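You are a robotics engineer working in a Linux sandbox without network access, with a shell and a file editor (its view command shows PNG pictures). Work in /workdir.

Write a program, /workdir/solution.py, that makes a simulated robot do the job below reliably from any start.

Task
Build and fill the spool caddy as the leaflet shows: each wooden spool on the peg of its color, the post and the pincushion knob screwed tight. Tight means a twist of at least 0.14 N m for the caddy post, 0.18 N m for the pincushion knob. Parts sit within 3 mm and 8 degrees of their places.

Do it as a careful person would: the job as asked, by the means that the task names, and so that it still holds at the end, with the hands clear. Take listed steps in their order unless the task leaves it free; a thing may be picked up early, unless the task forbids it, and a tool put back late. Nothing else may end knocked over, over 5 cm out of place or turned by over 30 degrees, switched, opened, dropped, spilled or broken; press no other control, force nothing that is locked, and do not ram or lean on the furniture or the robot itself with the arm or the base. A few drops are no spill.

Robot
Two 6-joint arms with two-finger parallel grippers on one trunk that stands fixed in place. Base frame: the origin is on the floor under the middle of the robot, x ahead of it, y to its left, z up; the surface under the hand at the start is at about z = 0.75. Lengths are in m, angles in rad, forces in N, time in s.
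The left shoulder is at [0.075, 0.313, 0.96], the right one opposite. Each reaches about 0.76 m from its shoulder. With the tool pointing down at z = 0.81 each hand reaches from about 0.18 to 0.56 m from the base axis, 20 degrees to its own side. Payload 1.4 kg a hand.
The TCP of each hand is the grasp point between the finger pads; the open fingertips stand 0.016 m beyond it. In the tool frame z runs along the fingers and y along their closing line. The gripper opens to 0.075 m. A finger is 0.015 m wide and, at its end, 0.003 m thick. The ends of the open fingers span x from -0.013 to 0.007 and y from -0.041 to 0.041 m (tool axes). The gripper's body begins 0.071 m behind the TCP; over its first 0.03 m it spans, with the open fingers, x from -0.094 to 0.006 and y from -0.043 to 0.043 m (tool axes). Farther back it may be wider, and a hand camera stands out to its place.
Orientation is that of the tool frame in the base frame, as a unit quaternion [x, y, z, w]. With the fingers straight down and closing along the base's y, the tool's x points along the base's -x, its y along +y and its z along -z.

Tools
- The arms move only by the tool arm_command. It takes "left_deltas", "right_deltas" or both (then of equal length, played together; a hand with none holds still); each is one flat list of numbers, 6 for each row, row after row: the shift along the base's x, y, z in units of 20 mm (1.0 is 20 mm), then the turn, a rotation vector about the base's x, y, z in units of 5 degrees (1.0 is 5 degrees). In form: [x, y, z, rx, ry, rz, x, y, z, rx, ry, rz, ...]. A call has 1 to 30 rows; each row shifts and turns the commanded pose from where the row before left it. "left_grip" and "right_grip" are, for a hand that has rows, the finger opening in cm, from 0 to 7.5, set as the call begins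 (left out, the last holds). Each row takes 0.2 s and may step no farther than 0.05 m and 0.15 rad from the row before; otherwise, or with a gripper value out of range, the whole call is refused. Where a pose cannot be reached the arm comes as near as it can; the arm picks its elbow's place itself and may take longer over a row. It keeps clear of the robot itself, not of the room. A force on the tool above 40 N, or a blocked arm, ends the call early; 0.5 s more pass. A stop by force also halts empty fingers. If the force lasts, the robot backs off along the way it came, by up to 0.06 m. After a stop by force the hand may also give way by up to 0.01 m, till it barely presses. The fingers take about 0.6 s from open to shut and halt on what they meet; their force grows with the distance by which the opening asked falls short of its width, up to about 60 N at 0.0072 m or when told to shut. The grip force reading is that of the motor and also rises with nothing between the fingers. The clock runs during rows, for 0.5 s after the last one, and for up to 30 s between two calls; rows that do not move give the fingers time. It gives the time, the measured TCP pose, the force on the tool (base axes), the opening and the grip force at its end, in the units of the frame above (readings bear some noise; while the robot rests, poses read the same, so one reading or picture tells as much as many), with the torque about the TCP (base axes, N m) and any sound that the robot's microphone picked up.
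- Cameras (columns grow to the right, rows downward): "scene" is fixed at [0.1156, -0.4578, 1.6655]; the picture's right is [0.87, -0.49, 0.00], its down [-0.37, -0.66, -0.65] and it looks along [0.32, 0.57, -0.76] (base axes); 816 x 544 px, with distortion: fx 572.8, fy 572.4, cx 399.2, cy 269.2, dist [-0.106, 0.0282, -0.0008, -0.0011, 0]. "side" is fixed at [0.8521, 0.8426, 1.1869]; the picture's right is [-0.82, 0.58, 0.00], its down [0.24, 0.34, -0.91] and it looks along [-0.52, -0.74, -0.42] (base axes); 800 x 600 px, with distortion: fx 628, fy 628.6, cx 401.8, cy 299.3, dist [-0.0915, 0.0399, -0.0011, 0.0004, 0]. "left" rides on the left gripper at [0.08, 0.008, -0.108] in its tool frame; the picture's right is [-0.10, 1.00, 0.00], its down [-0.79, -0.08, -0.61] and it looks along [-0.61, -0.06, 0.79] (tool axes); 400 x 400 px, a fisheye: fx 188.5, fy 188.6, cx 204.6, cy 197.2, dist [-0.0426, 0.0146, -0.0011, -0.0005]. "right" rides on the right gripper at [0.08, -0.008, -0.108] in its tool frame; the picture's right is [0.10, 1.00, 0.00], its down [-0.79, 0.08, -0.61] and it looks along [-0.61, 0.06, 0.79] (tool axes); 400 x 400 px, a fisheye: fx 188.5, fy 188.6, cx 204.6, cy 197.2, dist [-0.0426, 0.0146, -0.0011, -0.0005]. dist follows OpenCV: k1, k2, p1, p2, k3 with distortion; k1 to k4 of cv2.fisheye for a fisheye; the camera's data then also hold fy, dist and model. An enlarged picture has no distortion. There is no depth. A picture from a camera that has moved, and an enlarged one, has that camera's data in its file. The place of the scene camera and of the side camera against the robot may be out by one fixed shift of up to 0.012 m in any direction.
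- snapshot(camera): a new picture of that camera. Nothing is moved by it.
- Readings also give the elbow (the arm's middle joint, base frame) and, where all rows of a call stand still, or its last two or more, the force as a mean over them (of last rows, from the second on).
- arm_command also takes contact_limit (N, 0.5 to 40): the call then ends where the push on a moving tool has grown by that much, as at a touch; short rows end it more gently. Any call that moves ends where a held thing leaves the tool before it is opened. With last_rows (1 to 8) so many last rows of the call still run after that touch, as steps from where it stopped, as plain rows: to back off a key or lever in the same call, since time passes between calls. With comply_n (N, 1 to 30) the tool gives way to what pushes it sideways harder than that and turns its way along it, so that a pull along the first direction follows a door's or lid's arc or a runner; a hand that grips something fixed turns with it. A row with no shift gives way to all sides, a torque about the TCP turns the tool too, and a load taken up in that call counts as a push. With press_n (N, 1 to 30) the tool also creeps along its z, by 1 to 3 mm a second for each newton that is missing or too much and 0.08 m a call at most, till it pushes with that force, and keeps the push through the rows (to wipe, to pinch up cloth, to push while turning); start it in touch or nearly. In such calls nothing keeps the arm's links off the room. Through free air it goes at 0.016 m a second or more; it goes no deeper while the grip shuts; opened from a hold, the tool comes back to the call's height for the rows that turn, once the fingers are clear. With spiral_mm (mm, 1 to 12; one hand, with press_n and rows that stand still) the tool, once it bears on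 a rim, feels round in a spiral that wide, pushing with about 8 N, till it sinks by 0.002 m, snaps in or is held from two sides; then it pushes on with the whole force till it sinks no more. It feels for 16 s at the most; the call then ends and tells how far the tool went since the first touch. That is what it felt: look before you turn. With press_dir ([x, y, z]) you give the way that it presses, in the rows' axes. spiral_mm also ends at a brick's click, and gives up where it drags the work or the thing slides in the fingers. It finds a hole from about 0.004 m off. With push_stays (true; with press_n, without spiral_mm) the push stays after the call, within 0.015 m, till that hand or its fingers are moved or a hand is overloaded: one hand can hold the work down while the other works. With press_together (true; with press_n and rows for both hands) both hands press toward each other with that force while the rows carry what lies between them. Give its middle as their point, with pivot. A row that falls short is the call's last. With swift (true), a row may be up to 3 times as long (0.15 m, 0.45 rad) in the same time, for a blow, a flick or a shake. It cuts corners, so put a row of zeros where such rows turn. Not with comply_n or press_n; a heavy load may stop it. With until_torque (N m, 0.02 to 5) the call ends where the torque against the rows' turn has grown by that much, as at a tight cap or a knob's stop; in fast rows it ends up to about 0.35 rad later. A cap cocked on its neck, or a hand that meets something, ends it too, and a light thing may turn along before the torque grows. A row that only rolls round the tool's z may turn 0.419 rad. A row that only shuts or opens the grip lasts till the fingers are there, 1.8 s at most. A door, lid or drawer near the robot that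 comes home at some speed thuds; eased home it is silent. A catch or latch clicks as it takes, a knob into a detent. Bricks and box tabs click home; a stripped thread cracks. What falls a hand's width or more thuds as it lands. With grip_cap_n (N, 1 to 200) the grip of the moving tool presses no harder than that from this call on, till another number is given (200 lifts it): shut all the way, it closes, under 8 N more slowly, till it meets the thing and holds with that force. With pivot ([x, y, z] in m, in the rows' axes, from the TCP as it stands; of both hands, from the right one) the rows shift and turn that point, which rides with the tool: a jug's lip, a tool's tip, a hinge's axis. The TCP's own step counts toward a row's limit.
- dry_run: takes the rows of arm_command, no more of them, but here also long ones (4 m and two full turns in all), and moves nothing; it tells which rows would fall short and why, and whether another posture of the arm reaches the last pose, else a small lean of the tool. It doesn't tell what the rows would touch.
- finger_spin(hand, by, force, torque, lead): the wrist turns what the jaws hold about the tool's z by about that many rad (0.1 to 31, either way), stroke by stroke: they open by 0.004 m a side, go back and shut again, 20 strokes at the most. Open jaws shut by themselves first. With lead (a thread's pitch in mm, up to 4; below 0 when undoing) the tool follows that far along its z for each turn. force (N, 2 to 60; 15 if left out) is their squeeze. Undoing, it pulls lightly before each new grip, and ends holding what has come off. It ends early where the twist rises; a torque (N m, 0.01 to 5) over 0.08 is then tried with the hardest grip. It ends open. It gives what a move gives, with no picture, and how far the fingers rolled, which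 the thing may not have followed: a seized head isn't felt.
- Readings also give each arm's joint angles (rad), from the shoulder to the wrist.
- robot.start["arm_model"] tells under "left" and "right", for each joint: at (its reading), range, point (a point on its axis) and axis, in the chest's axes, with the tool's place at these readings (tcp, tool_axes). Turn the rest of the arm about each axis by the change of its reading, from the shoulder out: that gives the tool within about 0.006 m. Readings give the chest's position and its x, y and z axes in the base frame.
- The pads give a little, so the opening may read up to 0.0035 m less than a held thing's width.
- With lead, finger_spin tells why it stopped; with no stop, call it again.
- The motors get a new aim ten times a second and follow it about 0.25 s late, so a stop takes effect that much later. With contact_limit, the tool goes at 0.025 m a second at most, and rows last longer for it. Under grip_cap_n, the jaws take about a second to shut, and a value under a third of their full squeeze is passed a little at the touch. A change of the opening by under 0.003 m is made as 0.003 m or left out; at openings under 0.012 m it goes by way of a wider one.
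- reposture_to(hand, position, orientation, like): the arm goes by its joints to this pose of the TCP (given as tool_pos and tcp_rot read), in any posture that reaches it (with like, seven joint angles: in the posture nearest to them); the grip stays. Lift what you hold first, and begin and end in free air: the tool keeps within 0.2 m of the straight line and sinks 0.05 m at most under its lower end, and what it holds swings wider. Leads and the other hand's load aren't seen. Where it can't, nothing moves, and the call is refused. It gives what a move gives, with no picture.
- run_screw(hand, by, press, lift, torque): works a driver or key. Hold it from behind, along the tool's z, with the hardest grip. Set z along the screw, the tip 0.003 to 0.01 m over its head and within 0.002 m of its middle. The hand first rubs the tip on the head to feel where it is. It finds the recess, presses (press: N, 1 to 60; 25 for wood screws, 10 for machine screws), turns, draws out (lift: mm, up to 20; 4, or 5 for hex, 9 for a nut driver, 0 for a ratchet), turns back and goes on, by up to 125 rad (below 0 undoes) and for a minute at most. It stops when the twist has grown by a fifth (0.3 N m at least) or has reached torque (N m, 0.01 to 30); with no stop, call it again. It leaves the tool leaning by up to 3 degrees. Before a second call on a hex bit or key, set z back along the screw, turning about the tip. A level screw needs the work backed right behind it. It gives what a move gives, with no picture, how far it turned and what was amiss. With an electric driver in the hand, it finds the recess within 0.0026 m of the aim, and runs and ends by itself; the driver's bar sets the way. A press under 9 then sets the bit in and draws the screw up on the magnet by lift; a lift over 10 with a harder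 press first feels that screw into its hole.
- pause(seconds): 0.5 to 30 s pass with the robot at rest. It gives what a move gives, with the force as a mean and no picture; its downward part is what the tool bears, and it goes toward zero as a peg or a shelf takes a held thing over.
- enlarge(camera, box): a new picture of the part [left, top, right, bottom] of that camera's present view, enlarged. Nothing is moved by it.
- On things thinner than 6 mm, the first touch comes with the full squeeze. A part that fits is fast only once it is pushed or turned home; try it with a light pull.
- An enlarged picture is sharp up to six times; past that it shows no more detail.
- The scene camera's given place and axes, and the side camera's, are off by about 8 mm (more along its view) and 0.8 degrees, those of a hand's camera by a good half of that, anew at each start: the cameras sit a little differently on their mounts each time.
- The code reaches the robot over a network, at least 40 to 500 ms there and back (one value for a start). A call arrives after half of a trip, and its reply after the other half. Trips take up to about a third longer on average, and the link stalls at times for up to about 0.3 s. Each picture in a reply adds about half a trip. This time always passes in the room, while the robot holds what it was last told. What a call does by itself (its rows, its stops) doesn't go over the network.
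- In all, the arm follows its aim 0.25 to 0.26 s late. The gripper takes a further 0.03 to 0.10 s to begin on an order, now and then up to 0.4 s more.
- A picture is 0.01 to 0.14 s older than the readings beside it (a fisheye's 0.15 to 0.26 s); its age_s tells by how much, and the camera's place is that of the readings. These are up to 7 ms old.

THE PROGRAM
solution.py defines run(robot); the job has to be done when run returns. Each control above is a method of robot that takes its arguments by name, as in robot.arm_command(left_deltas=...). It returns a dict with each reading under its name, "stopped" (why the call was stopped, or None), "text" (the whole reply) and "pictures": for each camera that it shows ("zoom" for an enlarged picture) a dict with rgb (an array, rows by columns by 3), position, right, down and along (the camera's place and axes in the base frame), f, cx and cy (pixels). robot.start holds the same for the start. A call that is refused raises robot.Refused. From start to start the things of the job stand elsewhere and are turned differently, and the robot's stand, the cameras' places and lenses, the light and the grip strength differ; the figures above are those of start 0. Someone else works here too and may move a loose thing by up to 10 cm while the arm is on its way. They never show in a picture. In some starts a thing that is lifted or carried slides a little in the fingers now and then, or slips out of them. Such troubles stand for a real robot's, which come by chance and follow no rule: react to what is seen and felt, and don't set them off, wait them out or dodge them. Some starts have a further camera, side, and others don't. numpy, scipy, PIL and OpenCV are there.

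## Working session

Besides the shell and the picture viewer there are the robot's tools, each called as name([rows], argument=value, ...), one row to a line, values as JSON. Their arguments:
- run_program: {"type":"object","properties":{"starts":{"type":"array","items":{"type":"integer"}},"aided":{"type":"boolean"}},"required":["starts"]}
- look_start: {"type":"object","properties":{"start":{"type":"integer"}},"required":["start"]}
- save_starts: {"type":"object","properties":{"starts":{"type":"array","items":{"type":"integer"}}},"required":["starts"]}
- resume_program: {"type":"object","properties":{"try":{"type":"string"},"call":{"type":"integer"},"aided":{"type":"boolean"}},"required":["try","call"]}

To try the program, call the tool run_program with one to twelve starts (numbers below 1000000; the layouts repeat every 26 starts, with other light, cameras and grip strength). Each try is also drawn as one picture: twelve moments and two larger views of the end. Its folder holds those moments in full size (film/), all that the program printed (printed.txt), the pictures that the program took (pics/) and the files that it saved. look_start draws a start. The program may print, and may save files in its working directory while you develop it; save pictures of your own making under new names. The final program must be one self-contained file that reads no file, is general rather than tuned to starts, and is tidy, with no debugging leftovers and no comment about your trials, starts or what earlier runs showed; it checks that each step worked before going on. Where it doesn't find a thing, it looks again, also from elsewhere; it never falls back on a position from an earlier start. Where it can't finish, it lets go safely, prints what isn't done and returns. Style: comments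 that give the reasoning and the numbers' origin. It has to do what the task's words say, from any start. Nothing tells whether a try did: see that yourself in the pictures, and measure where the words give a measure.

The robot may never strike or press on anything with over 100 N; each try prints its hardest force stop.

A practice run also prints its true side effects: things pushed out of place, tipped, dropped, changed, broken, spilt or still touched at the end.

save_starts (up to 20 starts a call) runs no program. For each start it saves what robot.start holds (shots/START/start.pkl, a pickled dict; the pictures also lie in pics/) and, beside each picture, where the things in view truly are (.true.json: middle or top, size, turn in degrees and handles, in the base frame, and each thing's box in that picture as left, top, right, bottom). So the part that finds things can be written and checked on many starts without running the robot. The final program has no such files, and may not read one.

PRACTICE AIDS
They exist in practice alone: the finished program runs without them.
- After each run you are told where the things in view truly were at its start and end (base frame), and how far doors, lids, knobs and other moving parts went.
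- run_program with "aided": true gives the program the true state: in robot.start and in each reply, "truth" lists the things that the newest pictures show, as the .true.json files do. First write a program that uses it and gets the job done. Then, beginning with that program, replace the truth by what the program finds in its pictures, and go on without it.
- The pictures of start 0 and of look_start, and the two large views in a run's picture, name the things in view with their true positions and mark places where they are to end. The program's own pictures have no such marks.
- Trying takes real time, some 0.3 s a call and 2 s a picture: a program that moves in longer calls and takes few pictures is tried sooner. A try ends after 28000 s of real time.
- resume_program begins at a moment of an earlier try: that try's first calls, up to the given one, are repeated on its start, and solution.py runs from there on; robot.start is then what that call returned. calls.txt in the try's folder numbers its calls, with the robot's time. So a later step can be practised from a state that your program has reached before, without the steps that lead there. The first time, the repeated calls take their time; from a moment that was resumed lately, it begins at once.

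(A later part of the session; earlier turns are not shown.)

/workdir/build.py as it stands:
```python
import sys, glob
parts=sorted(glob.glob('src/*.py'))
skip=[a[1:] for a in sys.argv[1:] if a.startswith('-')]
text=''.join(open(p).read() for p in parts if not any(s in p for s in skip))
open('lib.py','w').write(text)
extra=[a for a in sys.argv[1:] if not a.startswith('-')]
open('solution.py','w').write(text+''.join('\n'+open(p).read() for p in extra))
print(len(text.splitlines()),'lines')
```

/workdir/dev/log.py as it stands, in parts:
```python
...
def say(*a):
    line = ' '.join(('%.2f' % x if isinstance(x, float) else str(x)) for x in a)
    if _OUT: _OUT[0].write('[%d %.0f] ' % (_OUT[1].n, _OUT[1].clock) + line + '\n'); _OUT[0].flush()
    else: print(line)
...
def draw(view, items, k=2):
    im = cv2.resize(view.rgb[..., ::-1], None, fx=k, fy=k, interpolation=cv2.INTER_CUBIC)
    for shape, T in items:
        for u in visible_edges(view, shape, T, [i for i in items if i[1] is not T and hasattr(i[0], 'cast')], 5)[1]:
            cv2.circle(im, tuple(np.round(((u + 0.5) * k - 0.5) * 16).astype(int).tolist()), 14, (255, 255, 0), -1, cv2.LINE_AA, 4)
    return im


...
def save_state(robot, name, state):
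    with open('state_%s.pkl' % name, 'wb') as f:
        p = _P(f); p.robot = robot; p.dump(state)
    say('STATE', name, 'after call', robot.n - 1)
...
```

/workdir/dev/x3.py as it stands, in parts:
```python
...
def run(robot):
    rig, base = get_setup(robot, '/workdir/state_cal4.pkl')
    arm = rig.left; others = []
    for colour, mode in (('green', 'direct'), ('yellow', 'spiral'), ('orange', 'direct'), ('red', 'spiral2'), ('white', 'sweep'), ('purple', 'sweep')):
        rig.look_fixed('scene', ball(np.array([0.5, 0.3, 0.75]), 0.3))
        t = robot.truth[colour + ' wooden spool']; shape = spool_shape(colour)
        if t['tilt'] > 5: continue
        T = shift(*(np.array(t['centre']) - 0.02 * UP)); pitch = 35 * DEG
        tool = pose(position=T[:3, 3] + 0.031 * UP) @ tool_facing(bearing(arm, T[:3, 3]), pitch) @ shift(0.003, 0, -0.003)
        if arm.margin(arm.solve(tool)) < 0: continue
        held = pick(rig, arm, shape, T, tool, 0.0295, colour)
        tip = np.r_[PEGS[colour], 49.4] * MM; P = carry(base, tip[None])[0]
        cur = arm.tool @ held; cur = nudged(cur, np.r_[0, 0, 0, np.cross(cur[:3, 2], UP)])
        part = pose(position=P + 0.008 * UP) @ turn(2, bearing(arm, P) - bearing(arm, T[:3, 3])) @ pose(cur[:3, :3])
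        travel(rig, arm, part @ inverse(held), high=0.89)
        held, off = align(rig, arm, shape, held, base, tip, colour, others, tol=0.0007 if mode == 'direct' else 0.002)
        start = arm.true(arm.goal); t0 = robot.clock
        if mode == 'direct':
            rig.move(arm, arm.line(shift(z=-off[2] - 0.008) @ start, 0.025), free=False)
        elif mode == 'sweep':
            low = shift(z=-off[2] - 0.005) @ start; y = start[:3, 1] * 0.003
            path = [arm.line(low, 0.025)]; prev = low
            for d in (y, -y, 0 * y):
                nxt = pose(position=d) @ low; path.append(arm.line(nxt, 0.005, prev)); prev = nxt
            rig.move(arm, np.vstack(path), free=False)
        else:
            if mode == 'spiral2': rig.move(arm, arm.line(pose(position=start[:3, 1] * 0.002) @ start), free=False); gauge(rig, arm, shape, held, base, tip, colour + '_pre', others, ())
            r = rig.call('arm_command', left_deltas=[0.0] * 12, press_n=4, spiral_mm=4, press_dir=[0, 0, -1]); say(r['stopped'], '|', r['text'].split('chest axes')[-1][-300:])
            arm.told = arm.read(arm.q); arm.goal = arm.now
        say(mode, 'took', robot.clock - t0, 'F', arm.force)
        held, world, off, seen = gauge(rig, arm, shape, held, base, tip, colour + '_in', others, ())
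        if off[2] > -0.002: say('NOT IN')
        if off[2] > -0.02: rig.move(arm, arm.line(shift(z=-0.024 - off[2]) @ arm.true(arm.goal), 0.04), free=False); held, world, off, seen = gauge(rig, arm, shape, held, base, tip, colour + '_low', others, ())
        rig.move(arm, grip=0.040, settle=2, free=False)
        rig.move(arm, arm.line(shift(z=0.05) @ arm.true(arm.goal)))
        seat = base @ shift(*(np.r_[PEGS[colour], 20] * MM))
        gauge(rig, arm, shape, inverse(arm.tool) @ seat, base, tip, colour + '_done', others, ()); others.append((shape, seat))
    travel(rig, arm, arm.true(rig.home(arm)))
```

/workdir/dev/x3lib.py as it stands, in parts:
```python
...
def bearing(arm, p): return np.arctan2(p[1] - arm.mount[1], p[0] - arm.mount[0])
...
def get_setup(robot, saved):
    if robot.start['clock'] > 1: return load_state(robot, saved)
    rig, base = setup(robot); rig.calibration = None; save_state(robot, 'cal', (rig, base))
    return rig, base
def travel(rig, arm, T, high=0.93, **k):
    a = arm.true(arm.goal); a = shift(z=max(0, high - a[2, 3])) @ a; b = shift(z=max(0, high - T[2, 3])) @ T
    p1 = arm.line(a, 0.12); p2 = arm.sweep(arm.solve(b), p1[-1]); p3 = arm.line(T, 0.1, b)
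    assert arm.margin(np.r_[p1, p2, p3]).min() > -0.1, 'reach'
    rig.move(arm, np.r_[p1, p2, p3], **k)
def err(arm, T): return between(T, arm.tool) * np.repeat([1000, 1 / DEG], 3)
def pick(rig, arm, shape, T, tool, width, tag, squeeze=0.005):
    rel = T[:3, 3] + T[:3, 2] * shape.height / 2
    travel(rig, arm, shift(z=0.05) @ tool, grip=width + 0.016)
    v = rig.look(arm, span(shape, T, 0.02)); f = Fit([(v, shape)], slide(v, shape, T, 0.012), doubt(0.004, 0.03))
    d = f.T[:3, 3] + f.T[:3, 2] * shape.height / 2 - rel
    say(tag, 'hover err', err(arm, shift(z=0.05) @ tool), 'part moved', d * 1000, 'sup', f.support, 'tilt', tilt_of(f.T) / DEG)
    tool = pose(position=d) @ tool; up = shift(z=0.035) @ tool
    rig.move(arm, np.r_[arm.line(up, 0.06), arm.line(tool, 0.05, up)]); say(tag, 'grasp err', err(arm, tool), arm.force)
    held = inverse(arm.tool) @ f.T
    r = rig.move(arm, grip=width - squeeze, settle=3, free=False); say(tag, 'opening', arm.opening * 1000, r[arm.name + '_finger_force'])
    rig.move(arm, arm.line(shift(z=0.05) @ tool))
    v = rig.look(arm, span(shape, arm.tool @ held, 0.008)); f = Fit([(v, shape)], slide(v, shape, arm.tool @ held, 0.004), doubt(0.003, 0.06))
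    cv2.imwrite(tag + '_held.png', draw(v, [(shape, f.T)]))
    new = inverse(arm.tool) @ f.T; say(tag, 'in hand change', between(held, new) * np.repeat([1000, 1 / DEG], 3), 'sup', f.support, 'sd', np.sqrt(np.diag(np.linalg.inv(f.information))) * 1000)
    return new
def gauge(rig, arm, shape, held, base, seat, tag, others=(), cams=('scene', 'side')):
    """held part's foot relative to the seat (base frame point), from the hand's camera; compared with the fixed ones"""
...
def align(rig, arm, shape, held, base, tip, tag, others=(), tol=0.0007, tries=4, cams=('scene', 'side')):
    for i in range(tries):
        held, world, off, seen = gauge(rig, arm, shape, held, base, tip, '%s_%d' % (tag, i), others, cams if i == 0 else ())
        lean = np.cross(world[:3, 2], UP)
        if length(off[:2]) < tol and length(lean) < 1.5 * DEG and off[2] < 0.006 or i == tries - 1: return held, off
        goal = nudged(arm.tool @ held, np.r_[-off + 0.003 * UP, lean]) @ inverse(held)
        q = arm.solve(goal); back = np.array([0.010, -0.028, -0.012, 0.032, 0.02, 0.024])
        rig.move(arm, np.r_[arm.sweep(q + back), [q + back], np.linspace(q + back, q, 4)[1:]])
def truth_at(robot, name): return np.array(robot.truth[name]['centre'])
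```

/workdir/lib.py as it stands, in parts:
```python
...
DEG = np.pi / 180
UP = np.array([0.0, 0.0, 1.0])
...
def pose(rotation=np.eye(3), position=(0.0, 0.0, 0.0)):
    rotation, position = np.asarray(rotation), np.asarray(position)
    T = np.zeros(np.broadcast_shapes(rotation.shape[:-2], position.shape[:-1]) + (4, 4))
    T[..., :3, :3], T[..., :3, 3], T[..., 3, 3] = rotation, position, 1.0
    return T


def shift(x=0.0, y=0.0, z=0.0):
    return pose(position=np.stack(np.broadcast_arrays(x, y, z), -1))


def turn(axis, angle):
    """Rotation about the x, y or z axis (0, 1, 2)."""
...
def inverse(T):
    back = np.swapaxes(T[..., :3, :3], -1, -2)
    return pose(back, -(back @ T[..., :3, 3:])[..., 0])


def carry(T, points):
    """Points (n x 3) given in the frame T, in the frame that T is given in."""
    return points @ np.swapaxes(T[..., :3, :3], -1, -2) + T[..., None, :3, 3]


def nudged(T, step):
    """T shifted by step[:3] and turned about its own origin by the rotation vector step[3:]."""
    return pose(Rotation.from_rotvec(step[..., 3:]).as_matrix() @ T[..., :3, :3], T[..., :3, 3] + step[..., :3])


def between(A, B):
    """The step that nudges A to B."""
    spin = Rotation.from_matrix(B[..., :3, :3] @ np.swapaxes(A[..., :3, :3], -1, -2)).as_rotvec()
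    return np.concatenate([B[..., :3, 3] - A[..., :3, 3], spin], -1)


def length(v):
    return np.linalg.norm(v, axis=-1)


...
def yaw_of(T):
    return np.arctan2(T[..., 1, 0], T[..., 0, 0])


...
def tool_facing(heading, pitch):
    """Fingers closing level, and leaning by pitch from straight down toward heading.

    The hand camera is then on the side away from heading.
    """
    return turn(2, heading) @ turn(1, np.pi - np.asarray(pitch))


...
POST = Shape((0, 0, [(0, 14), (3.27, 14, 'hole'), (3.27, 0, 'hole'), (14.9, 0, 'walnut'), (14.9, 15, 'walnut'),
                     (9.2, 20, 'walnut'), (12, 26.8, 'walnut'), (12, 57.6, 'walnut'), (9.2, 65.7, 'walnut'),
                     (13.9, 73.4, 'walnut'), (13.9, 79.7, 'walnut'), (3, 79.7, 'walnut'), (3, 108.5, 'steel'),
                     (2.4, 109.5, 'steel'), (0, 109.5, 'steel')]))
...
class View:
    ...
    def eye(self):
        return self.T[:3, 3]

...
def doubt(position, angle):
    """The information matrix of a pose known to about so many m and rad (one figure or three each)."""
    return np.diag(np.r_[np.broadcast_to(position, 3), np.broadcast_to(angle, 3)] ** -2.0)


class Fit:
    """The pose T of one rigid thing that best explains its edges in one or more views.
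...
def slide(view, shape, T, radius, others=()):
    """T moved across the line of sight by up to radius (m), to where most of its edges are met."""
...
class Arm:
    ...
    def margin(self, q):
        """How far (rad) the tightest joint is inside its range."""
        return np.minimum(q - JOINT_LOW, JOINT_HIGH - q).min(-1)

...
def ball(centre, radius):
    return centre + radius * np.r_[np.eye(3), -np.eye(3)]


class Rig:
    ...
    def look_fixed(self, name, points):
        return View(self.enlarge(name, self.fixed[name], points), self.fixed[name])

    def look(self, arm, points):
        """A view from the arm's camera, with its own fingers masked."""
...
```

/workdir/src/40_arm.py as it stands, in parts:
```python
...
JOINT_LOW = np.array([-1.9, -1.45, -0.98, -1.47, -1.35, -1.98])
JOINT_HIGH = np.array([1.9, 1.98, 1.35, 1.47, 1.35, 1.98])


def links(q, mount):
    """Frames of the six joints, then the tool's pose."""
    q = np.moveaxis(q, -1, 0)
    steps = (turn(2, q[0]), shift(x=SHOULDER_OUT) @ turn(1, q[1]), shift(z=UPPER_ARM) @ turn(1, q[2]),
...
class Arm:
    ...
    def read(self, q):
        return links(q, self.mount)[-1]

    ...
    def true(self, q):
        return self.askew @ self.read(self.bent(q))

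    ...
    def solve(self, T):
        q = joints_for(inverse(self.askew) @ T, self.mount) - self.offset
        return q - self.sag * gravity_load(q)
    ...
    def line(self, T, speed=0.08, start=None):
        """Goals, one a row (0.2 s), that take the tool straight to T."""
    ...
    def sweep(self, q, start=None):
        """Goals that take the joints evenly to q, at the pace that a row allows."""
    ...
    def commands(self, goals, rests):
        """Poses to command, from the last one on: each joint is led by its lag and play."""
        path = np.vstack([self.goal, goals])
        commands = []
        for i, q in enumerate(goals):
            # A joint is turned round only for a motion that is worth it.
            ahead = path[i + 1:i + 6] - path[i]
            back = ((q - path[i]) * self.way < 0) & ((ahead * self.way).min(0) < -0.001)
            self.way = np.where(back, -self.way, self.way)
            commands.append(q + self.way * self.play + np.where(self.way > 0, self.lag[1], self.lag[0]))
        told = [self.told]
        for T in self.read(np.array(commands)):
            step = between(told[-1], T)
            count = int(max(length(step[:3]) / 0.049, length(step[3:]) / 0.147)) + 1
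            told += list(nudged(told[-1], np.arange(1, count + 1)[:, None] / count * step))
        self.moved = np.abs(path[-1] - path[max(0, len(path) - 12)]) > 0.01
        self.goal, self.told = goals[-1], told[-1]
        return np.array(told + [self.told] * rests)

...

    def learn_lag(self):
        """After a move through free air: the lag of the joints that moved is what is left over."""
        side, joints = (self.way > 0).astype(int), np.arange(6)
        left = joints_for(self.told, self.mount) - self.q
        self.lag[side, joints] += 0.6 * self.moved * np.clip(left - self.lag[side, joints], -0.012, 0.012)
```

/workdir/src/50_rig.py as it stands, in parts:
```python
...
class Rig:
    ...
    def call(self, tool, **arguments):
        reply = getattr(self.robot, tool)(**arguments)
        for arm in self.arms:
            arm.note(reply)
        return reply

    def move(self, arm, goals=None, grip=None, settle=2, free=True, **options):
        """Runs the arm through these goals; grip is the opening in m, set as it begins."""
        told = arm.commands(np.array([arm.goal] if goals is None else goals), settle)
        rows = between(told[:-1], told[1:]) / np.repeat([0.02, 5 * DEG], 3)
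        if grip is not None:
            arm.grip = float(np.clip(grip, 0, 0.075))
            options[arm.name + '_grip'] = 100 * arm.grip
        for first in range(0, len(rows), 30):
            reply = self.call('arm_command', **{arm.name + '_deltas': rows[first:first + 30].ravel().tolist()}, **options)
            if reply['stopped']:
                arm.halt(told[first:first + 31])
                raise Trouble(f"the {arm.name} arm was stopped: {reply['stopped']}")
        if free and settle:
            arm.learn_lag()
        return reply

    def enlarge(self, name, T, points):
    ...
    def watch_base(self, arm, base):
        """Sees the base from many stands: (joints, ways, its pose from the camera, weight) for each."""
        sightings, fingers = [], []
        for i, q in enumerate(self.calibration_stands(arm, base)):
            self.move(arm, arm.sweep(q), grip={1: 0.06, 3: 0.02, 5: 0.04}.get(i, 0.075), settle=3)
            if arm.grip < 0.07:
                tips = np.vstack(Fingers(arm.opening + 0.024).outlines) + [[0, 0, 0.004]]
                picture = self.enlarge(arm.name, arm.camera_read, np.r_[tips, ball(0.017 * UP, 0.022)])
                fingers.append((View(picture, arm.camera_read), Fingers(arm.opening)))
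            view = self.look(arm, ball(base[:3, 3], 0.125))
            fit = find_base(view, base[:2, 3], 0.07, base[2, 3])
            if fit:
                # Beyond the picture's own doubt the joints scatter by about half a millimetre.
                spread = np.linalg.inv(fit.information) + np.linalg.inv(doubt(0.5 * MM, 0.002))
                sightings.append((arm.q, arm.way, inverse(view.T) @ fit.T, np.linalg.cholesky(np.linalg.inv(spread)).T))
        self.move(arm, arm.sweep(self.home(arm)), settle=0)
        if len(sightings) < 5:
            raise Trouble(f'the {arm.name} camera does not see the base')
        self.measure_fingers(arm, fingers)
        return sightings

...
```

```bash
cd /workdir && python3 - <<'E'
s=open('src/40_arm.py').read()
s=s.replace('''JOINT_HIGH = np.array([1.9, 1.98, 1.35, 1.47, 1.35, 1.98])
''','''JOINT_HIGH = np.array([1.9, 1.98, 1.35, 1.47, 1.35, 1.98])
# Friction and play make a joint stop short, by an amount that repeats only if it always arrives
# slowly and from the same side. So exact moves begin at this offset from their goal: about 13 mm
# above it, with the sideways shifts of shoulder and wrist cancelling.
LEAD_IN = np.array([0.012, -0.028, -0.012, 0.032, -0.03, 0.024])
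''')
s=s.replace('''        self.moved = np.abs(path[-1] - path[max(0, len(path) - 12)]) > 0.01
''','')
s=s.replace('''    def learn_lag(self):
        """After a move through free air: the lag of the joints that moved is what is left over."""''','''    def learn_lag(self, led):
        """After a lead-in through free air, what is left between command and reading is the lag."""''')
s=s.replace("0.6 * self.moved * np.clip","0.6 * led * np.clip")
open('src/40_arm.py','w').write(s)
s=open('src/50_rig.py').read()
s=s.replace("settle=2, free=True, **options","settle=2, **options").replace('''        if free and settle:
            arm.learn_lag()
        return reply
''','''        return reply

    def arrive(self, arm, q, before=(), led=np.ones(6), **options):
        """Goes through the goals in before and comes to rest at q by the lead-in."""
        via = q + led * LEAD_IN
        path = [*before, *arm.sweep(via, before[-1] if len(before) else None), via, *np.linspace(via, q, 4)[1:]]
        self.move(arm, path, **options)
        arm.learn_lag(led)
''').replace("self.move(arm, arm.sweep(q), grip={1: 0.06, 3: 0.02, 5: 0.04}.get(i, 0.075), settle=3)","self.arrive(arm, q, grip={1: 0.06, 3: 0.02, 5: 0.04}.get(i, 0.075))")
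open('src/50_rig.py','w').write(s)
s=open('dev/x3lib.py').read()
s=s.replace(", free=False","")
s=s.replace("p3 = arm.line(T, 0.1, b)","p3 = arm.line(shift(z=0.015) @ T, 0.1, b)").replace("rig.move(arm, np.r_[p1, p2, p3], **k)","rig.arrive(arm, arm.solve(T), np.r_[p1, p2, p3], **k)").replace("> -0.1, 'reach'","> -0.2, 'reach'")
s=s.replace("rig.move(arm, np.r_[arm.line(up, 0.06), arm.line(tool, 0.05, up)]);","q = arm.solve(up); rig.move(arm, np.r_[arm.sweep(q + LEAD_IN), np.linspace(q + LEAD_IN, q, 4), arm.line(tool, 0.05, up)]);")
a=s.index("        goal = nudged(arm.tool @ held"); b=s.index("def truth_at")
s=s[:a]+'''        correct(rig, arm, held, -off + 0.003 * UP, lean, length(off[:2]) < 0.0045)
def correct(rig, arm, held, move, lean, freeze):
    J = between(arm.tool @ held, arm.true(arm.now + 1e-4 * np.eye(6)) @ held).T[:5] / 1e-4
    w = 1 / np.array([1e-4] * 3 + [0.01] * 2); led = np.r_[0.0 if freeze else 1.0, np.ones(5)]
    A = J * w[:, None] * led; dq = np.linalg.solve(A.T @ A + np.eye(6) / 0.04 ** 2, A.T @ (w * np.r_[move, lean[:2]]))
    q = np.where(led > 0, arm.now + dq, arm.goal); rig.arrive(arm, q, led=led); say('   dq', dq * 1000, 'miss', (arm.now - q) * 1000)
'''+s[b:]
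open('dev/x3lib.py','w').write(s)
s=open('dev/x3.py').read()
s=s.replace(", free=False","").replace("(('green', 'direct'), ('yellow', 'spiral'), ('orange', 'direct'), ('red', 'spiral2'), ('white', 'sweep'), ('purple', 'sweep'))","(('green', 'direct'), ('yellow', 'spiral'), ('orange', 'direct'), ('red', 'spiral2'), ('white', 'sweep'), ('purple', 'direct'))")
s=s.replace("pitch = 35 * DEG","pitch = {'green': 42, 'yellow': 42, 'orange': 32, 'red': 30, 'white': 15, 'purple': 25}[colour] * DEG")
s=s.replace("        if off[2] > -0.002: say('NOT IN')\n","        if off[2] > -0.002:\n            say('NOT IN'); rig.move(arm, arm.line(shift(z=0.015) @ start)); held, off = align(rig, arm, shape, held, base, tip, colour + 'b', others, tol=0.0005, tries=6)\n            rig.move(arm, arm.line(shift(z=-off[2] - 0.006) @ arm.true(arm.goal), 0.025)); held, world, off, seen = gauge(rig, arm, shape, held, base, tip, colour + '_in2', others, ())\n")
s=s.replace("-off[2] - 0.008","-off[2] - 0.006")
s=s.replace("arm = rig.left; others = []","arm = rig.left; others = []; arm.lag[:, 0] = -0.005, 0.005")
open('dev/x3.py','w').write(s)
E
python3 build.py dev/log.py dev/x1.py dev/x3lib.py dev/x3.py
```

```text
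746 lines
```

resume_program(try="010_start4", call=47, aided=true)

```text
start 4: the program ran to its end; ended at 317 s after 154 calls; force stops 0; side effects: none; picture: runs/012_start4/film.png
truly, at the start (base frame, m): caddy base middle [0.521, 0.018, 0.775], turned -92.0 degrees; green wooden spool middle [0.46, 0.307, 0.779], turned -169.0 degrees; white wooden spool middle [0.472, 0.248, 0.779], turned -169.0 degrees; red wooden spool middle [0.609, 0.278, 0.779], turned 176.0 degrees; purple wooden spool middle [0.519, 0.318, 0.779], turned -169.0 degrees; yellow wooden spool middle [0.531, 0.26, 0.779], turned -169.0 degrees; blue wooden spool middle [0.681, 0.319, 0.77], turned 92.0 degrees; orange wooden spool middle [0.525, 0.471, 0.77], turned 166.0 degrees; upper caddy tier middle [0.498, -0.155, 0.769], turned -90.0 degrees; pink-wound steel bobbin middle [0.442, -0.285, 0.765], turned -82.0 degrees; pink-wound steel bobbin middle [0.51, -0.297, 0.765], turned 20.0 degrees; pink-wound steel bobbin middle [0.3, -0.035, 0.756], turned -26.0 degrees; brass thimble middle [0.588, -0.299, 0.77], turned 146.0 degrees; caddy post middle [0.331, 0.377, 0.764], turned 156.0 degrees; pincushion knob middle [0.768, -0.232, 0.772], turned 23.0 degrees; spool board middle [0.531, 0.26, 0.754], turned -79.0 degrees
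truly, at the end (base frame, m): caddy base middle [0.529, 0.04, 0.775], turned -103.0 degrees; green wooden spool middle [0.581, -0.002, 0.79], turned 150.0 degrees; white wooden spool middle [0.437, 0.272, 0.779], turned 169.0 degrees; red wooden spool middle [0.431, 0.108, 0.764], turned 178.0 degrees; purple wooden spool middle [0.481, 0.321, 0.779], turned 177.0 degrees; yellow wooden spool middle [0.53, -0.026, 0.79], turned 111.0 degrees; blue wooden spool middle [0.681, 0.319, 0.77], turned 92.0 degrees; orange wooden spool middle [0.534, 0.453, 0.77], turned 174.0 degrees; upper caddy tier middle [0.498, -0.155, 0.769], turned -90.0 degrees; pink-wound steel bobbin middle [0.442, -0.285, 0.765], turned -82.0 degrees; pink-wound steel bobbin middle [0.51, -0.297, 0.765], turned 20.0 degrees; pink-wound steel bobbin middle [0.3, -0.035, 0.756], turned -26.0 degrees; brass thimble middle [0.588, -0.299, 0.77], turned 146.0 degrees; caddy post middle [0.331, 0.377, 0.764], turned 156.0 degrees; pincushion knob middle [0.768, -0.232, 0.772], turned 23.0 degrees; spool board middle [0.531, 0.26, 0.754], turned -79.0 degrees
```

```bash
cd /workdir; d=$(ls -d runs/*_start4* | tail -1); echo $d; cat $d/say.txt | grep -v -E "hover err|opening" | sed 's/  */ /g; s/ 57\.[0-9]* *\]/]/; s/sd \[.*//' | cut -c1-230
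```

```text
runs/012_start4
[5 78] green grasp err [-1.59 0.11 -0.09 0.04 0.16 -0.04] [1.4 2.2 3.7]
[8 82] green in hand change [-0.53 0.19 0.1 0.09 -0. -0.08] sup 0.71 
[12 87] green_0 off [-0.78 -1.71 14.12] lean [-0.51 -0.54] sup 0.98 0.73 base [-0.24 0.2 -0.65 -1.04] scene [ 0.95 -0.06 -0.32] 0.71 side [ 1.07 -0.08 -0.2 ] 0.47
[13 90] dq [ 0. 25.55 -6.24 -10.73 15.8 -25.05] miss [-3.9 -1.95 5.25 0.76 0.82 -2.79]
[14 90] green_1 off [-2.18 0.05 1.58] lean [ 0.55 -0.1] sup 0.99 0.69 base [-0.44 0.48 -0.39 1.72]
[15 92] dq [ 0. 0.05 -1.31 -7.41 1.12 -2.86] miss [-3.45 -3.74 -3.06 1.54 -1.59 -1.67]
[16 92] green_2 off [ 0.27 -0.22 6.07] lean [-0.22 -0.11] sup 0.98 0.68 base [-0.14 0.71 -0.68 1.38]
[17 94] dq [ 0. 6.18 -0.86 -1.62 2.2 -4.43] miss [-3.76 2.18 -1.95 5.05 0.54 1.81]
[18 94] green_3 off [-1.85 0.35 1.39] lean [ 0.4 -0.21] sup 0.98 0.69 base [-0.13 0.49 -0.54 1.17]
[19 96] direct took 1.60 F [ 1.7 -0.3 2.8]
[20 96] green_in off [-0.2 0.29 -2.89] lean [-0.26 -0.27] sup 0.99 0.68 base [-0.41 0.62 -0.48 1.26]
[22 98] green_low off [ -0.04 0.19 -24.3 ] lean [-0.02 -0.26] sup 0.87 0.72 base [-0.07 1.21 -0.52 -0.95]
[25 101] green_done off [ 0.53 0.15 -29.4 ] lean [-0.24 0.07] sup 0.98 0.87 base [-0.67 0.74 -0.36 2.37]
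[29 110] yellow grasp err [-0.28 0.61 -0.64 -0.02 -0.06 -0.04] [1.5 0.5 3.6]
[32 114] yellow in hand change [-0.84 0.57 0.59 0.18 0.02 -0.16] sup 0.60 
[36 119] yellow_0 off [ 1.5 0.18 10.23] lean [-1.05 0.09] sup 0.91 0.68 base [-0.33 0.15 -0.52 0.85] scene [-0.14 0.07 -0.01] 0.57 side [-0.11 0.08 -0.05] 0.50
[37 122] dq [ 0. 16.4 -8.36 7.56 -2.94 4.48] miss [-0.52 -4.75 9.55 -5.94 1.65 2.04]
[38 122] yellow_1 off [-1.72 0.35 2.92] lean [ 0.09 -0.29] sup 0.88 0.65 base [-0.48 0.27 -0.64 -0.26]
[39 142] None | : [[1.0, 0.0, 0.0003], [0.0, 1.0, 0.0], [-0.0003, 0.0, 1.0]]
[39 142] spiral took 20.10 F [ 1.5 -6.8 7.5]
[40 142] yellow_in off [ 1.73 -0.61 -28.91] lean [-3.24 3.36] sup 0.70 0.50 base [ 1.22 4.37 -1.96 15.99]
[43 145] yellow_done off [ 1.32 0.51 -30.09] lean [-2.05 0.25] sup 0.74 0.64 base [ 0.45 2.42 0.34 22.98]
[48 156] orange grasp err [ -8.48 35.76 -16.5 -0.8 7.42 2.03] [-4.9 -1.1 15.2]
[51 159] orange in hand change [ 2.54 -3.32 1.9 -2.35 3.74 1.2 ] sup 0.10 
[55 166] orange_0 off [-35.36 20.14 -29.09] lean [ 9.68 -4.8 56.27] sup 0.91 0.10 base [ 1.06 0.23 -0.12 32.27] scene [-0.37 0.18 0.2 ] 0.06 side [ 0.33 0.16 -0.03] 0.07
[56 169] dq [-10.37 -49.35 -4.8 -97.12 -89.12 -13.48] miss [21.17 37.97 37.33 25.69 33.47 22.14]
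[57 169] orange_1 off [-26.05 12.81 -25.57] lean [10.55 -1.75 56.29] sup 0.51 0.13 base [-0.07 -0.35 -1.4 5.18]
[58 171] dq [ -11.33 -69.21 49.16 -134.38 -62.47 44.22] miss [ 9.54 22.47 46.09 2.28 37.61 9.45]
[59 171] orange_2 off [-25.36 13.89 -22.28] lean [ 6.32 -3.63 56.83] sup 0.57 0.26 base [ 0.37 1.15 0.86 20.32]
[60 173] dq [ -6.89 -25.92 -20.11 -52.66 -69.5 -26.03] miss [ 3.65 21.16 36.91 12.54 31.97 5.86]
[61 173] orange_3 off [-20.82 7.39 -19.97] lean [ 5.18 0.59] sup 0.51 0.25 base [ 1.86 -0.74 0.33 0.46]
[62 175] direct took 1.90 F [ 1.8 0.8 -3.1]
[63 175] orange_in off [-27.65 10.42 -27.13] lean [ 9.98 -2.59 56.36] sup 0.15 0.23 base [-4.57 0.5 3.93 -3.24]
[66 178] orange_done off [ -2.85 0.44 -28.46] lean [-0.79 -0.39] sup 0.56 0.11 base [ 2.31 -0.69 0.57 -0.72]
[70 187] red grasp err [ 11.12 7.46 -13.94 -0.52 1.09 1.28] [0.1 0.5 1.8]
[73 191] red in hand change [ 2.79 3.4 -0.12 -0.39 0.81 0.2 ] sup 0.04 
[77 196] red_0 off [-13.37 4.34 -4.16] lean [ 2.14 -0.27] sup 0.56 0.17 base [ 1.08 -0.56 -0.4 31.2 ] scene [-0.06 0.06 -0.04] 0.07 side [-0.14 0.06 0.03] 0.05
[78 199] dq [ -6.67 4.29 -28.79 -14.94 -2.97 -1.86] miss [-2.17 2.09 30.73 1.41 -1.82 -7.54]
[79 199] red_1 off [-8.3 -6.87 -6.63] lean [ 1.18 1.39] sup 0.51 0.16 base [ 2.74 3.79 -0.13 -7.48]
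[80 201] dq [ 6.2 -7.29 -24.41 9.14 21.7 9.99] miss [ 0.34 8.23 25.86 -3.41 1.01 -3.91]
[81 201] red_2 off [-12.28 1.47 -11.39] lean [ 4.76 0.26] sup 0.09 0.18 base [ 1.54 1.21 4.84 -0.68]
[82 203] dq [ -4.47 -37.61 21.62 -57.12 6.15 3.2 ] miss [ 1.11 17.75 20.97 1.88 -6.4 -1.2 ]
[83 203] red_3 off [-12.41 4.34 -13.25] lean [ 3.97 -0.14] sup 0.10 0.20 base [ 1.6 -1.45 4.67 -0.18]
[85 205] red_pre off [ -5.16 28.41 -13.36] lean [ 7.4 0.22 56.82] sup 0.06 0.17 base [-4.88 -1.41 1.92 2.97]
[86 225] None | : [[1.0, 0.0, 0.0002], [0.0, 1.0, 0.0001], [-0.0002, -0.0001, 1.0]]
[86 225] spiral2 took 21.40 F [ 1.5 -9.7 4.7]
[87 225] red_in off [ -2.44 27.58 -36.8 ] lean [-6.78 1.26 56.88] sup 0.14 0.12 base [-3.12 0.91 4.19 -2.06]
[90 228] red_done off [ 0.8 -2.45 -26.99] lean [ 0.98 0.67] sup 0.08 0.11 base [ 1.49 4.61 0.2 -0.3 ]
[94 236] white grasp err [35.12 12.41 19.69 1.65 -4.89 0.84] [1.5 0.3 6.3]
[97 240] white in hand change [-0.38 -3.66 0.06 0.15 -0.6 -0.08] sup 0.02 
[101 244] white_0 off [-3.83 -2. 23.67] lean [ 1.05 -3.31] sup 0.05 0.03 base [-1.14 4.52 -1.05 -4.63] scene [-0.36 0.76 0.15] 0.08 side [ 0.1 -0.15 -0. ] 0.00
[102 246] dq [ 0. 24.16 40.21 -72.94 -16.15] miss [ -6.87 -22.91 41.28 -0.4 40.96 -9.68]
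[103 246] white_1 off [-14.74 8.05 5.93] lean [ 1.94 -7.36 56.79] sup 0.07 0.05 base [ 4.14 3.49 -1.63 1.13]
[104 248] dq [ 38.32 27.13 -37.13 -18.26 -116.18 -35.26] miss [ -1.38 -25.04 29.74 23.25 35.84 13.84]
[105 248] white_2 off [-10.86 15.43 5.01] lean [ 0. -2.3] sup 0.05 0.05 base [-0.93 -3.82 0.95 1.69]
[106 251] dq [-15.36 35.89 -53.43 7.05 -34.22 -20.32] miss [ 4.65 -27.69 31.87 17.12 29.25 5.4 ]
[107 251] white_3 off [-9.07 2.33 11.47] lean [-0.77 -0.74] sup 0.04 0.04 base [ 2.55 4.31 -3.52 -1. ]
[108 256] sweep took 5.10 F [-1.4 -0.3 2. ]
[109 256] white_in off [ 5.14 37.76 0.12] lean [-2.85 -2.84] sup 0.08 0.07 base [-2.88 -2. -6.59 -9.36]
[109 256] NOT IN
[113 257] whiteb_0 off [-32.39 44.72 -4.82] lean [ 2.9 -4.14] sup 0.07 0.07 base [-1.38 -5.88 -0.85 0.31] scene [ 0.19 0.24 -0.11] 0.09 side [0.07 0.22 0.06] 0.01
[114 260] dq [ -67.8 41.08 -112.33 2.5 -71.71 -16.9 ] miss [ -4.79 -37.29 59.14 -14.06 29.82 1.36]
[115 260] whiteb_1 off [ -9.37 -10.95 5.72] lean [-1.3 -1.98] sup 0.06 0.07 base [ 0.86 3.09 -0.09 -5.61]
[116 263] dq [ 37.63 50.76 -78.03 30.8 -26.63 -19.28] miss [ 1.8 -21.43 35.1 -6.54 15.43 -0.49]
[117 263] whiteb_2 off [-10.09 5.51 6.15] lean [-0.87 -2.92] sup 0.06 0.04 base [ 4.84 2.64 -4.06 4.67]
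[118 266] dq [ 10.97 47.22 -70.29 20. -42.88 -26.21] miss [ 1.38 -7.49 13.13 10.94 6.7 9.19]
[119 266] whiteb_3 off [-6.38 4.52 3.16] lean [ 0.36 -1.24] sup 0.06 0.05 base [ 3.64 3.33 -4.39 0.77]
[120 268] dq [ 0.43 14.83 -25.33 -2.14 -18.13 -12.83] miss [ 0.14 -2.52 11.15 8.44 2.34 6.49]
[121 268] whiteb_4 off [-4.62 2.13 1.58] lean [ 0.64 0.74] sup 0.06 0.04 base [ 3.88 2.98 -4.39 0.59]
[122 271] dq [ -9.49 3.44 -13.92 -3.28 12.44 -1.72] miss [ 0.32 -3.06 2.64 2.79 0.08 -1.17]
[123 271] whiteb_5 off [ 0.97 2.9 -2.25] lean [-0.78 -0.37] sup 0.05 0.04 base [ 1.04 3.43 -0.44 5.05]
[125 272] white_in2 off [-0.27 1.53 -1.75] lean [ 0.31 -1.75] sup 0.06 0.04 base [ 3.89 3.19 -5.14 -2.35]
[127 274] white_low off [ 13.4 2.71 -20.63] lean [-1.49 -0.26] sup 0.05 0.04 base [ 2.57 3.34 -0.8 4.32]
[130 278] white_done off [ 2.27 1.98 -26.64] lean [-2.11 1.56] sup 0.07 0.03 base [-1.96 2.72 -4.55 3.01]
[134 286] purple grasp err [36.99 10.85 10.77 -0.38 -1.46 0.25] [0.7 0.5 3.2]
[137 290] purple in hand change [ 0.64 3.88 0.81 -0.09 0.26 0.04] sup 0.09 
[141 295] purple_0 off [ 7.54 -1.85 25.9 ] lean [-0.67 -2.07] sup 0.03 0.15 base [-3.82 -2.35 -5.44 -0.19] scene [-0.52 0.84 -0.13] 0.11 side [ 0.66 -0.07 -0.17] 0.08
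[142 298] dq [ 16.24 12.43 64.27 -46.15 -32.4 -9.7 ] miss [ -0.32 -9.85 -23.44 9.63 -2.87 -0.86]
[143 298] purple_1 off [ -2.03 -13.37 7.71] lean [ 0.78 1.86] sup 0.10 0.12 base [ 5.43 3.4 -0.82 1.49]
[144 301] dq [ 12.6 1.42 15.04 -21.91 25.46 20.11] miss [ 0.63 5.45 -4.23 14.89 2.2 -3.38]
[145 301] purple_2 off [4.94 7.07 1.36] lean [ 5. -1.24] sup 0.05 0.11 base [-6.25 2.55 -1.82 2.83]
[146 303] dq [ -5.61 -80.86 149.78 -103.63 -29.56 16.05] miss [ -2.63 1.28 -23.58 3.33 3.45 4.52]
[147 303] purple_3 off [-6.82 -6.67 5.23] lean [ 4.08 0.88] sup 0.12 0.11 base [4.16 4.02 1.15 2.12]
[148 305] direct took 1.90 F [ 1.6 -0.6 2.3]
[149 305] purple_in off [-6.99 -8.8 -4.73] lean [ 3.95 2.92] sup 0.13 0.10 base [ 4.57 5.08 1.26 -0.87]
[151 307] purple_low off [ -5.9 -10.38 -23.39] lean [ 5.76 2.6 56.95] sup 0.08 0.09 base [3.73 4.11 0.6 1.13]
[154 310] purple_done off [ 0.23 -2.74 -27.87] lean [ 2.25 -3.06] sup 0.18 0.02 base [ 2.5 4.88 -1.04 -1.08]
[155 317] real time 454.79
```

```bash
cd /workdir && cat > dev/x4.py <<'E'
def orbit(arm, T, centre, a, dz=0.0, step=0.12):
    n = int(abs(a) / step) + 1; u = np.arange(1, n + 1) / n
    Ts = shift(z=dz * u) @ pose(position=centre) @ turn(2, a * u) @ pose(position=-centre) @ T
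    return arm.solve(Ts), Ts[-1]
@logged
def run(robot):
    rig, base = get_setup(robot, '/workdir/state_cal4.pkl')
    arm = rig.left; arm.lag[:, 0] = -0.005, 0.005
    rig.look_fixed('scene', ball(np.array([0.5, 0.3, 0.75]), 0.3)); c = truth_at(robot, 'caddy post')
    travel(rig, arm, pose(position=c + [-0.02, 0, 0.12]) @ tool_facing(bearing(arm, c), -10 * DEG))
    v = rig.look(arm, ball(c, 0.08)); fits = []
    for a in np.arange(0, 360, 15) * DEG:
        T = shift(*c) @ turn(2, a) @ turn(1, np.pi / 2) @ shift(z=-0.055)
        fits.append(Fit([(v, POST)], slide(v, POST, T, 0.012), doubt(0.006, 0.15)))
    f = max(fits, key=lambda f: f.support); say('post', f.support, f.T[:3, 3] * 1000, f.T[:3, 2]); cv2.imwrite('post.png', draw(v, [(POST, f.T)]))
    up = np.arctan2(f.T[1, 2], f.T[0, 2]); grip = f.T[:3, 3] + 0.047 * f.T[:3, 2]
    opts = [(pose(position=grip) @ tool_facing(h, p * DEG) @ shift(0.003, 0, -0.005), p) for h, p in ((up, -38), (up + np.pi, 48))]
    say([(arm.solve(T), p) for T, p in opts])
    tool, p = max(opts, key=lambda o: min(arm.margin(arm.solve(o[0])), 0.1) - 0.0001 * o[1])
    held = pick(rig, arm, POST, f.T, tool, 0.024, 'post')
    if p > 0:
        spot = np.array([0.33, 0.2, 0.7505]); best = max((arm.margin(arm.solve(pose(position=spot) @ turn(2, a) @ inverse(held))), a) for a in np.arange(0, 6.28, 0.1))
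        part = pose(position=spot) @ turn(2, best[1]); say('set down', best)
        travel(rig, arm, shift(z=0.02) @ part @ inverse(held), high=0.88)
        rig.move(arm, arm.line(shift(z=-0.002) @ part @ inverse(held), 0.03)); say('down', err(arm, part @ inverse(held)), arm.force)
        rig.move(arm, grip=0.05, settle=3); rig.move(arm, arm.line(part @ inverse(held) @ shift(z=-0.06)))
        tool = pose(position=spot + 0.066 * UP) @ tool_facing(bearing(arm, spot), 38 * DEG) @ shift(0.003, 0, -0.003)
        held = pick(rig, arm, POST, part, tool, 0.027, 'post2')
    tip = np.array([0, 0, 0.0338]); P = carry(base, tip[None])[0]
    h0 = yaw_of(inverse(held) @ turn(2, np.pi)); b = bearing(arm, P)
    def tool_at(d, z): return pose(position=P + z * UP) @ turn(2, b + d - h0) @ inverse(held)
    ds = np.arange(-110, 111, 5) * DEG; ok = [d for d in ds if arm.margin(arm.solve(tool_at(d, 0))) > 0.03]; say('headings', min(ok) / DEG, max(ok) / DEG)
    hi, lo = min(max(ok), 50 * DEG), max(min(ok), -50 * DEG)
    travel(rig, arm, tool_at(hi, 0.008), high=0.92)
    held, off = align(rig, arm, POST, held, base, tip, 'al', tol=0.0008, tries=5)
    save_state(robot, 'stud', (rig, base, held, off, hi, lo))
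    rig.move(arm, arm.line(shift(z=-off[2] - 0.006) @ arm.true(arm.goal), 0.025))
    held, world, off, seen = gauge(rig, arm, POST, held, base, tip, 'in', (), ()); say('F', arm.force)
    rig.move(arm, arm.line(shift(z=-0.004) @ arm.true(arm.goal), 0.025))
    held, world, off, seen = gauge(rig, arm, POST, held, base, tip, 'in2', (), ()); say('F', arm.force)
    G = inverse(held); width = arm.opening
    for k in range(14):
        centre = seen[:3, 3]
        qs, T = orbit(arm, arm.true(arm.goal), centre, lo - hi)
        r = rig.move(arm, qs); say('stroke', k, 'F', arm.force, 'M', r['left_moment'], 'err', err(arm, T), r['text'].split('chest axes')[-1][-120:] if 'sound' in r['text'] or 'hear' in r['text'] else '')
        rig.move(arm, grip=width + 0.012, settle=2)
        base = shift(*seen[:2, 3], base[2, 3]) @ turn(2, yaw_of(seen)); P = carry(base, tip[None])[0]
        qs, T = orbit(arm, tool_at(lo, off[2]), P, hi - lo, step=0.14); rig.move(arm, qs)
        _, world, off, seen = gauge(rig, arm, POST, inverse(arm.tool) @ pose(position=P + off[2] * UP), base, tip, 's%d' % k, (), ())
        say('   base yaw', yaw_of(seen) / DEG, 'err', err(arm, T))
        if length(off[:2]) > 0.004: break
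        rig.move(arm, grip=width - 0.005, settle=2); rig.move(arm, arm.line(shift(z=-0.004) @ arm.true(arm.goal)), settle=0)
    rig.move(arm, grip=0.06, settle=3); rig.move(arm, arm.line(arm.true(arm.goal) @ shift(z=-0.08)))
E
python3 build.py dev/log.py dev/x1.py dev/x3lib.py dev/x4.py
```

```text
746 lines
```

resume_program(try="010_start4", call=47, aided=true)

```text
start 4: the program ran to its end; ended at 273 s after 103 calls; force stops 0; side effects: none; picture: runs/013_start4/film.png
truly, at the start (base frame, m): caddy base middle [0.521, 0.018, 0.775], turned -92.0 degrees; green wooden spool middle [0.46, 0.307, 0.779], turned -169.0 degrees; white wooden spool middle [0.472, 0.248, 0.779], turned -169.0 degrees; red wooden spool middle [0.609, 0.278, 0.779], turned 176.0 degrees; purple wooden spool middle [0.519, 0.318, 0.779], turned -169.0 degrees; yellow wooden spool middle [0.531, 0.26, 0.779], turned -169.0 degrees; blue wooden spool middle [0.681, 0.319, 0.77], turned 92.0 degrees; orange wooden spool middle [0.525, 0.471, 0.77], turned 166.0 degrees; upper caddy tier middle [0.498, -0.155, 0.769], turned -90.0 degrees; pink-wound steel bobbin middle [0.442, -0.285, 0.765], turned -82.0 degrees; pink-wound steel bobbin middle [0.51, -0.297, 0.765], turned 20.0 degrees; pink-wound steel bobbin middle [0.3, -0.035, 0.756], turned -26.0 degrees; brass thimble middle [0.588, -0.299, 0.77], turned 146.0 degrees; caddy post middle [0.331, 0.377, 0.764], turned 156.0 degrees; pincushion knob middle [0.768, -0.232, 0.772], turned 23.0 degrees; spool board middle [0.531, 0.26, 0.754], turned -79.0 degrees
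truly, at the end (base frame, m): caddy base middle [0.542, -0.012, 0.775], turned 163.0 degrees; green wooden spool middle [0.46, 0.307, 0.779], turned -169.0 degrees; white wooden spool middle [0.472, 0.248, 0.779], turned -169.0 degrees; red wooden spool middle [0.609, 0.278, 0.779], turned 176.0 degrees; purple wooden spool middle [0.519, 0.318, 0.779], turned -169.0 degrees; yellow wooden spool middle [0.531, 0.26, 0.779], turned -169.0 degrees; blue wooden spool middle [0.681, 0.319, 0.77], turned 92.0 degrees; orange wooden spool middle [0.525, 0.471, 0.77], turned 166.0 degrees; upper caddy tier middle [0.493, -0.166, 0.769], turned -89.0 degrees; pink-wound steel bobbin middle [0.44, -0.298, 0.765], turned -81.0 degrees; pink-wound steel bobbin middle [0.508, -0.308, 0.765], turned 21.0 degrees; pink-wound steel bobbin middle [0.3, -0.035, 0.756], turned -26.0 degrees; brass thimble middle [0.586, -0.308, 0.77], turned 147.0 degrees; caddy post middle [0.542, -0.012, 0.825], turned -175.0 degrees; pincushion knob middle [0.768, -0.232, 0.772], turned 23.0 degrees; bobbin board middle [0.535, -0.205, 0.758], turned -88.0 degrees
```

```bash
cd /workdir; d=$(ls -d runs/*_start4* | tail -1); echo $d; cat $d/say.txt | grep -v -E "hover err" | sed 's/  */ /g; s/ 57\.[0-9]* *\]/]/; s/sd \[.*//' | cut -c1-200
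```

```text
runs/013_start4
[4 74] post 0.64 [362.05 421.84 766.1 ] [-0.61 -0.8 -0.02]
[4 74] [(array([-0.15, 0.48, 1.24, -0.5 , 0.57, 2.23]), -38), (array([ 0.01, 0.3 , 1.22, -0.55, 0.62, -0.66]), 48)]
[7 83] post grasp err [-6.73 -0.06 -0.21 0.42 1.11 -0.02] [-2.4 -0.9 10.4]
[8 85] post opening 22.90 29.30
[10 86] post in hand change [-3.68 1.39 0.23 -0.08 0.91 -0.08] sup 0.40 
[10 86] set down (np.float64(0.6785827106756809), np.float64(1.1))
[13 98] down [-1.61 -0.69 -1.98 -0.14 -0. 0.06] [1. 0.2 3.4]
[19 112] post2 grasp err [-0.69 0.53 -0.05 0.37 0.07 0. ] [2. 1.5 4.9]
[20 114] post2 opening 25.90 30.10
[22 116] post2 in hand change [-1.4 0.28 -0.1 0.12 -0.58 -0.1 ] sup 0.76 
[22 116] headings -70.00 70.00
[26 121] al_0 off [-2.35 0.52 10.52] lean [ 0.78 -0.26] sup 0.91 0.72 base [-0.02 -0.18 -0.47 0.66] scene [-0.18 0.02 0.17] 0.76 side [-0.02 0.03 0.04] 0.48
[27 124] dq [ 0. 11.91 10.93 -22.83 9.66 -13.62] miss [-2.75 -3.6 -1.98 2.4 6.44 -0.39]
[28 124] al_1 off [0.55 0.27 5.7 ] lean [ 0.43 -0.06] sup 0.91 0.72 base [ 0.21 -0.34 -0.36 0.51]
[28 124] STATE stud after call 27
[30 125] in off [ 0.27 0.15 -5.88] lean [ 0.18 0.11] sup 0.93 0.66 base [-0.22 -0.31 -0.79 0.12]
[30 125] F [1.9 0.2 2.9]
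[32 127] in2 off [ 0.03 0.04 -10.55] lean [ 0.45 -0.02] sup 0.92 0.63 base [-0.21 -0.32 -0.46 1.29]
[32 127] F [0.5 0.1 2.7]
[33 131] stroke 0 F [-10.8 3.4 0.3] M [0.02, 0.13, 0.11] err [-0.31 0.68 1.66 -0.3 0.14 1.17] 
[36 136] s0 off [ 0.14 0.01 -10.83] lean [ 0.35 0.06] sup 0.93 0.72 base [ 0.35 0.31 -0.5 3.93]
[36 136] base yaw -90.93 err [-1.6 -1.05 0.6 -0.03 -0.37 -0.37]
[39 143] stroke 1 F [-11.7 2.7 0.6] M [0.08, 0.18, 0.1] err [ 0.55 0.35 3.99 -0.5 0.08 1.18] 
[42 148] s1 off [ 0.19 0.03 -11.18] lean [ 0.49 0.] sup 0.92 0.70 base [-0.47 -1.22 -0.35 19.57]
[42 148] base yaw -89.81 err [-2.14 -0.07 0.78 0.26 0.03 -0.26]
[45 155] stroke 2 F [-11.2 3.2 1.3] M [0.06, 0.15, 0.16] err [ 0.17 0.46 4.34 -0.36 0.39 1.08] 
[48 160] s2 off [ 0.12 0.01 -11.45] lean [ 0.44 -0.01] sup 0.90 0.68 base [ 0.38 -1.37 -0.96 28.77]
[48 160] base yaw -88.16 err [-0.59 -0.66 1.1 0.17 0.04 -0.2 ]
[51 167] stroke 3 F [-11.8 3. 0.8] M [0.06, 0.14, 0.13] err [ 0.21 -0.86 4.63 -0.57 0.2 0.79] 
[54 172] s3 off [ 0.09 0.02 -11.68] lean [ 0.41 -0.04] sup 0.92 0.63 base [ 0.44 -1.46 -0.5 28.36]
[54 172] base yaw -86.54 err [-1.05 -0.1 0.99 -0.01 -0.02 -0.15]
[57 179] stroke 4 F [-10.5 1.6 0.3] M [0.07, 0.18, 0.12] err [-0.43 -2.42 4.65 -0.66 0.24 0.69] 
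[60 184] s4 off [ 0.23 -0.01 -12.01] lean [ 0.23 0.] sup 0.89 0.71 base [ 0.01 -3.86 -0.54 54.37]
[60 184] base yaw -83.42 err [-1.02 -0.74 1.38 -0.05 -0.07 -0.2 ]
[63 191] stroke 5 F [-11. 3.8 1.3] M [0.03, 0.16, 0.12] err [-1.51 -1.32 5.31 -1. 0.46 0.86] 
[66 196] s5 off [ 0.07 0.02 -12.3 ] lean [ 0.72 -0.15] sup 0.88 0.65 base [ 1.36 -2.27 -0.59 56.67]
[66 196] base yaw -80.17 err [-0.06 0.51 0.96 -0.15 -0.04 -0.32]
[69 203] stroke 6 F [-11.9 2.8 -0.1] M [0.06, 0.23, 0.17] err [ 0.07 -3.41 5.16 -0.83 0.21 0.62] 
[72 208] s6 off [ 0.28 -0.1 -12.65] lean [ 0.75 -0.17] sup 0.86 0.65 base [ 1.57 -3.24 -0.39 72.12]
[72 208] base yaw -76.04 err [-0.85 -0.43 2.39 -0.04 -0.08 -0.12]
[75 215] stroke 7 F [-12. 3.7 0.5] M [0.05, 0.12, 0.12] err [-0.97 -1.02 5.95 -0.74 0.52 0.77] 
[78 220] s7 off [ 0.11 -0.02 -12.93] lean [ 0.71 -0.16] sup 0.89 0.67 base [ 1.44 -2.21 -0.38 47.07]
[78 220] base yaw -73.34 err [-0.51 -0.97 2.19 0.1 -0.1 -0.2 ]
[81 227] stroke 8 F [-11.7 3.7 -0.2] M [0.05, 0.2, 0.14] err [ 0.24 -2.43 5.51 -0.82 0.26 0.77] 
[84 232] s8 off [ 0.1 -0.06 -13.19] lean [ 0.89 -0.18] sup 0.89 0.64 base [ 1.51 -2.79 -0.76 59.09]
[84 232] base yaw -69.96 err [-0.78 0.22 2.04 0.07 -0.07 -0.16]
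[87 239] stroke 9 F [-12.7 3.5 2.1] M [0.12, 0.01, 0.09] err [-0.84 -0.22 6.38 -0.47 0.59 0.67] 
[90 244] s9 off [ 0.23 -0.09 -13.44] lean [ 0.18 -0.12] sup 0.90 0.66 base [ 1.25 -1.69 -0.42 45.64]
[90 244] base yaw -67.34 err [ 0.73 -1.26 3.23 -0.14 -0.26 -0.1 ]
[93 251] stroke 10 F [-11.5 2.5 -0.3] M [-0.04, 0.12, 0.35] err [ 3.33 -3.87 7.27 -1.42 -0.12 1.49] 
[96 256] s10 off [ 1.57 -0.31 -13.62] lean [-1.7 2.71] sup 0.18 0.19 base [ 2.89 -4.88 0.32 -18.19]
[96 256] base yaw -68.39 err [ 0.61 -0.36 3.28 -0.14 -0.21 -0.41]
[99 263] stroke 11 F [-10.5 1.8 0.2] M [0.11, 0.16, 0.37] err [ 5.23 -2.98 7.92 -1.66 -0.22 1.43] 
[102 269] s11 off [ -5.44 -4.99 -17.95] lean [-2.16 1.66] sup 0.13 0.18 base [ 3.58 -0.49 4.41 -1.96]
[102 269] base yaw -68.50 err [ 0.91 -2.62 3.9 -0.78 -0.59 -0.23]
[104 273] real time 358.00
```

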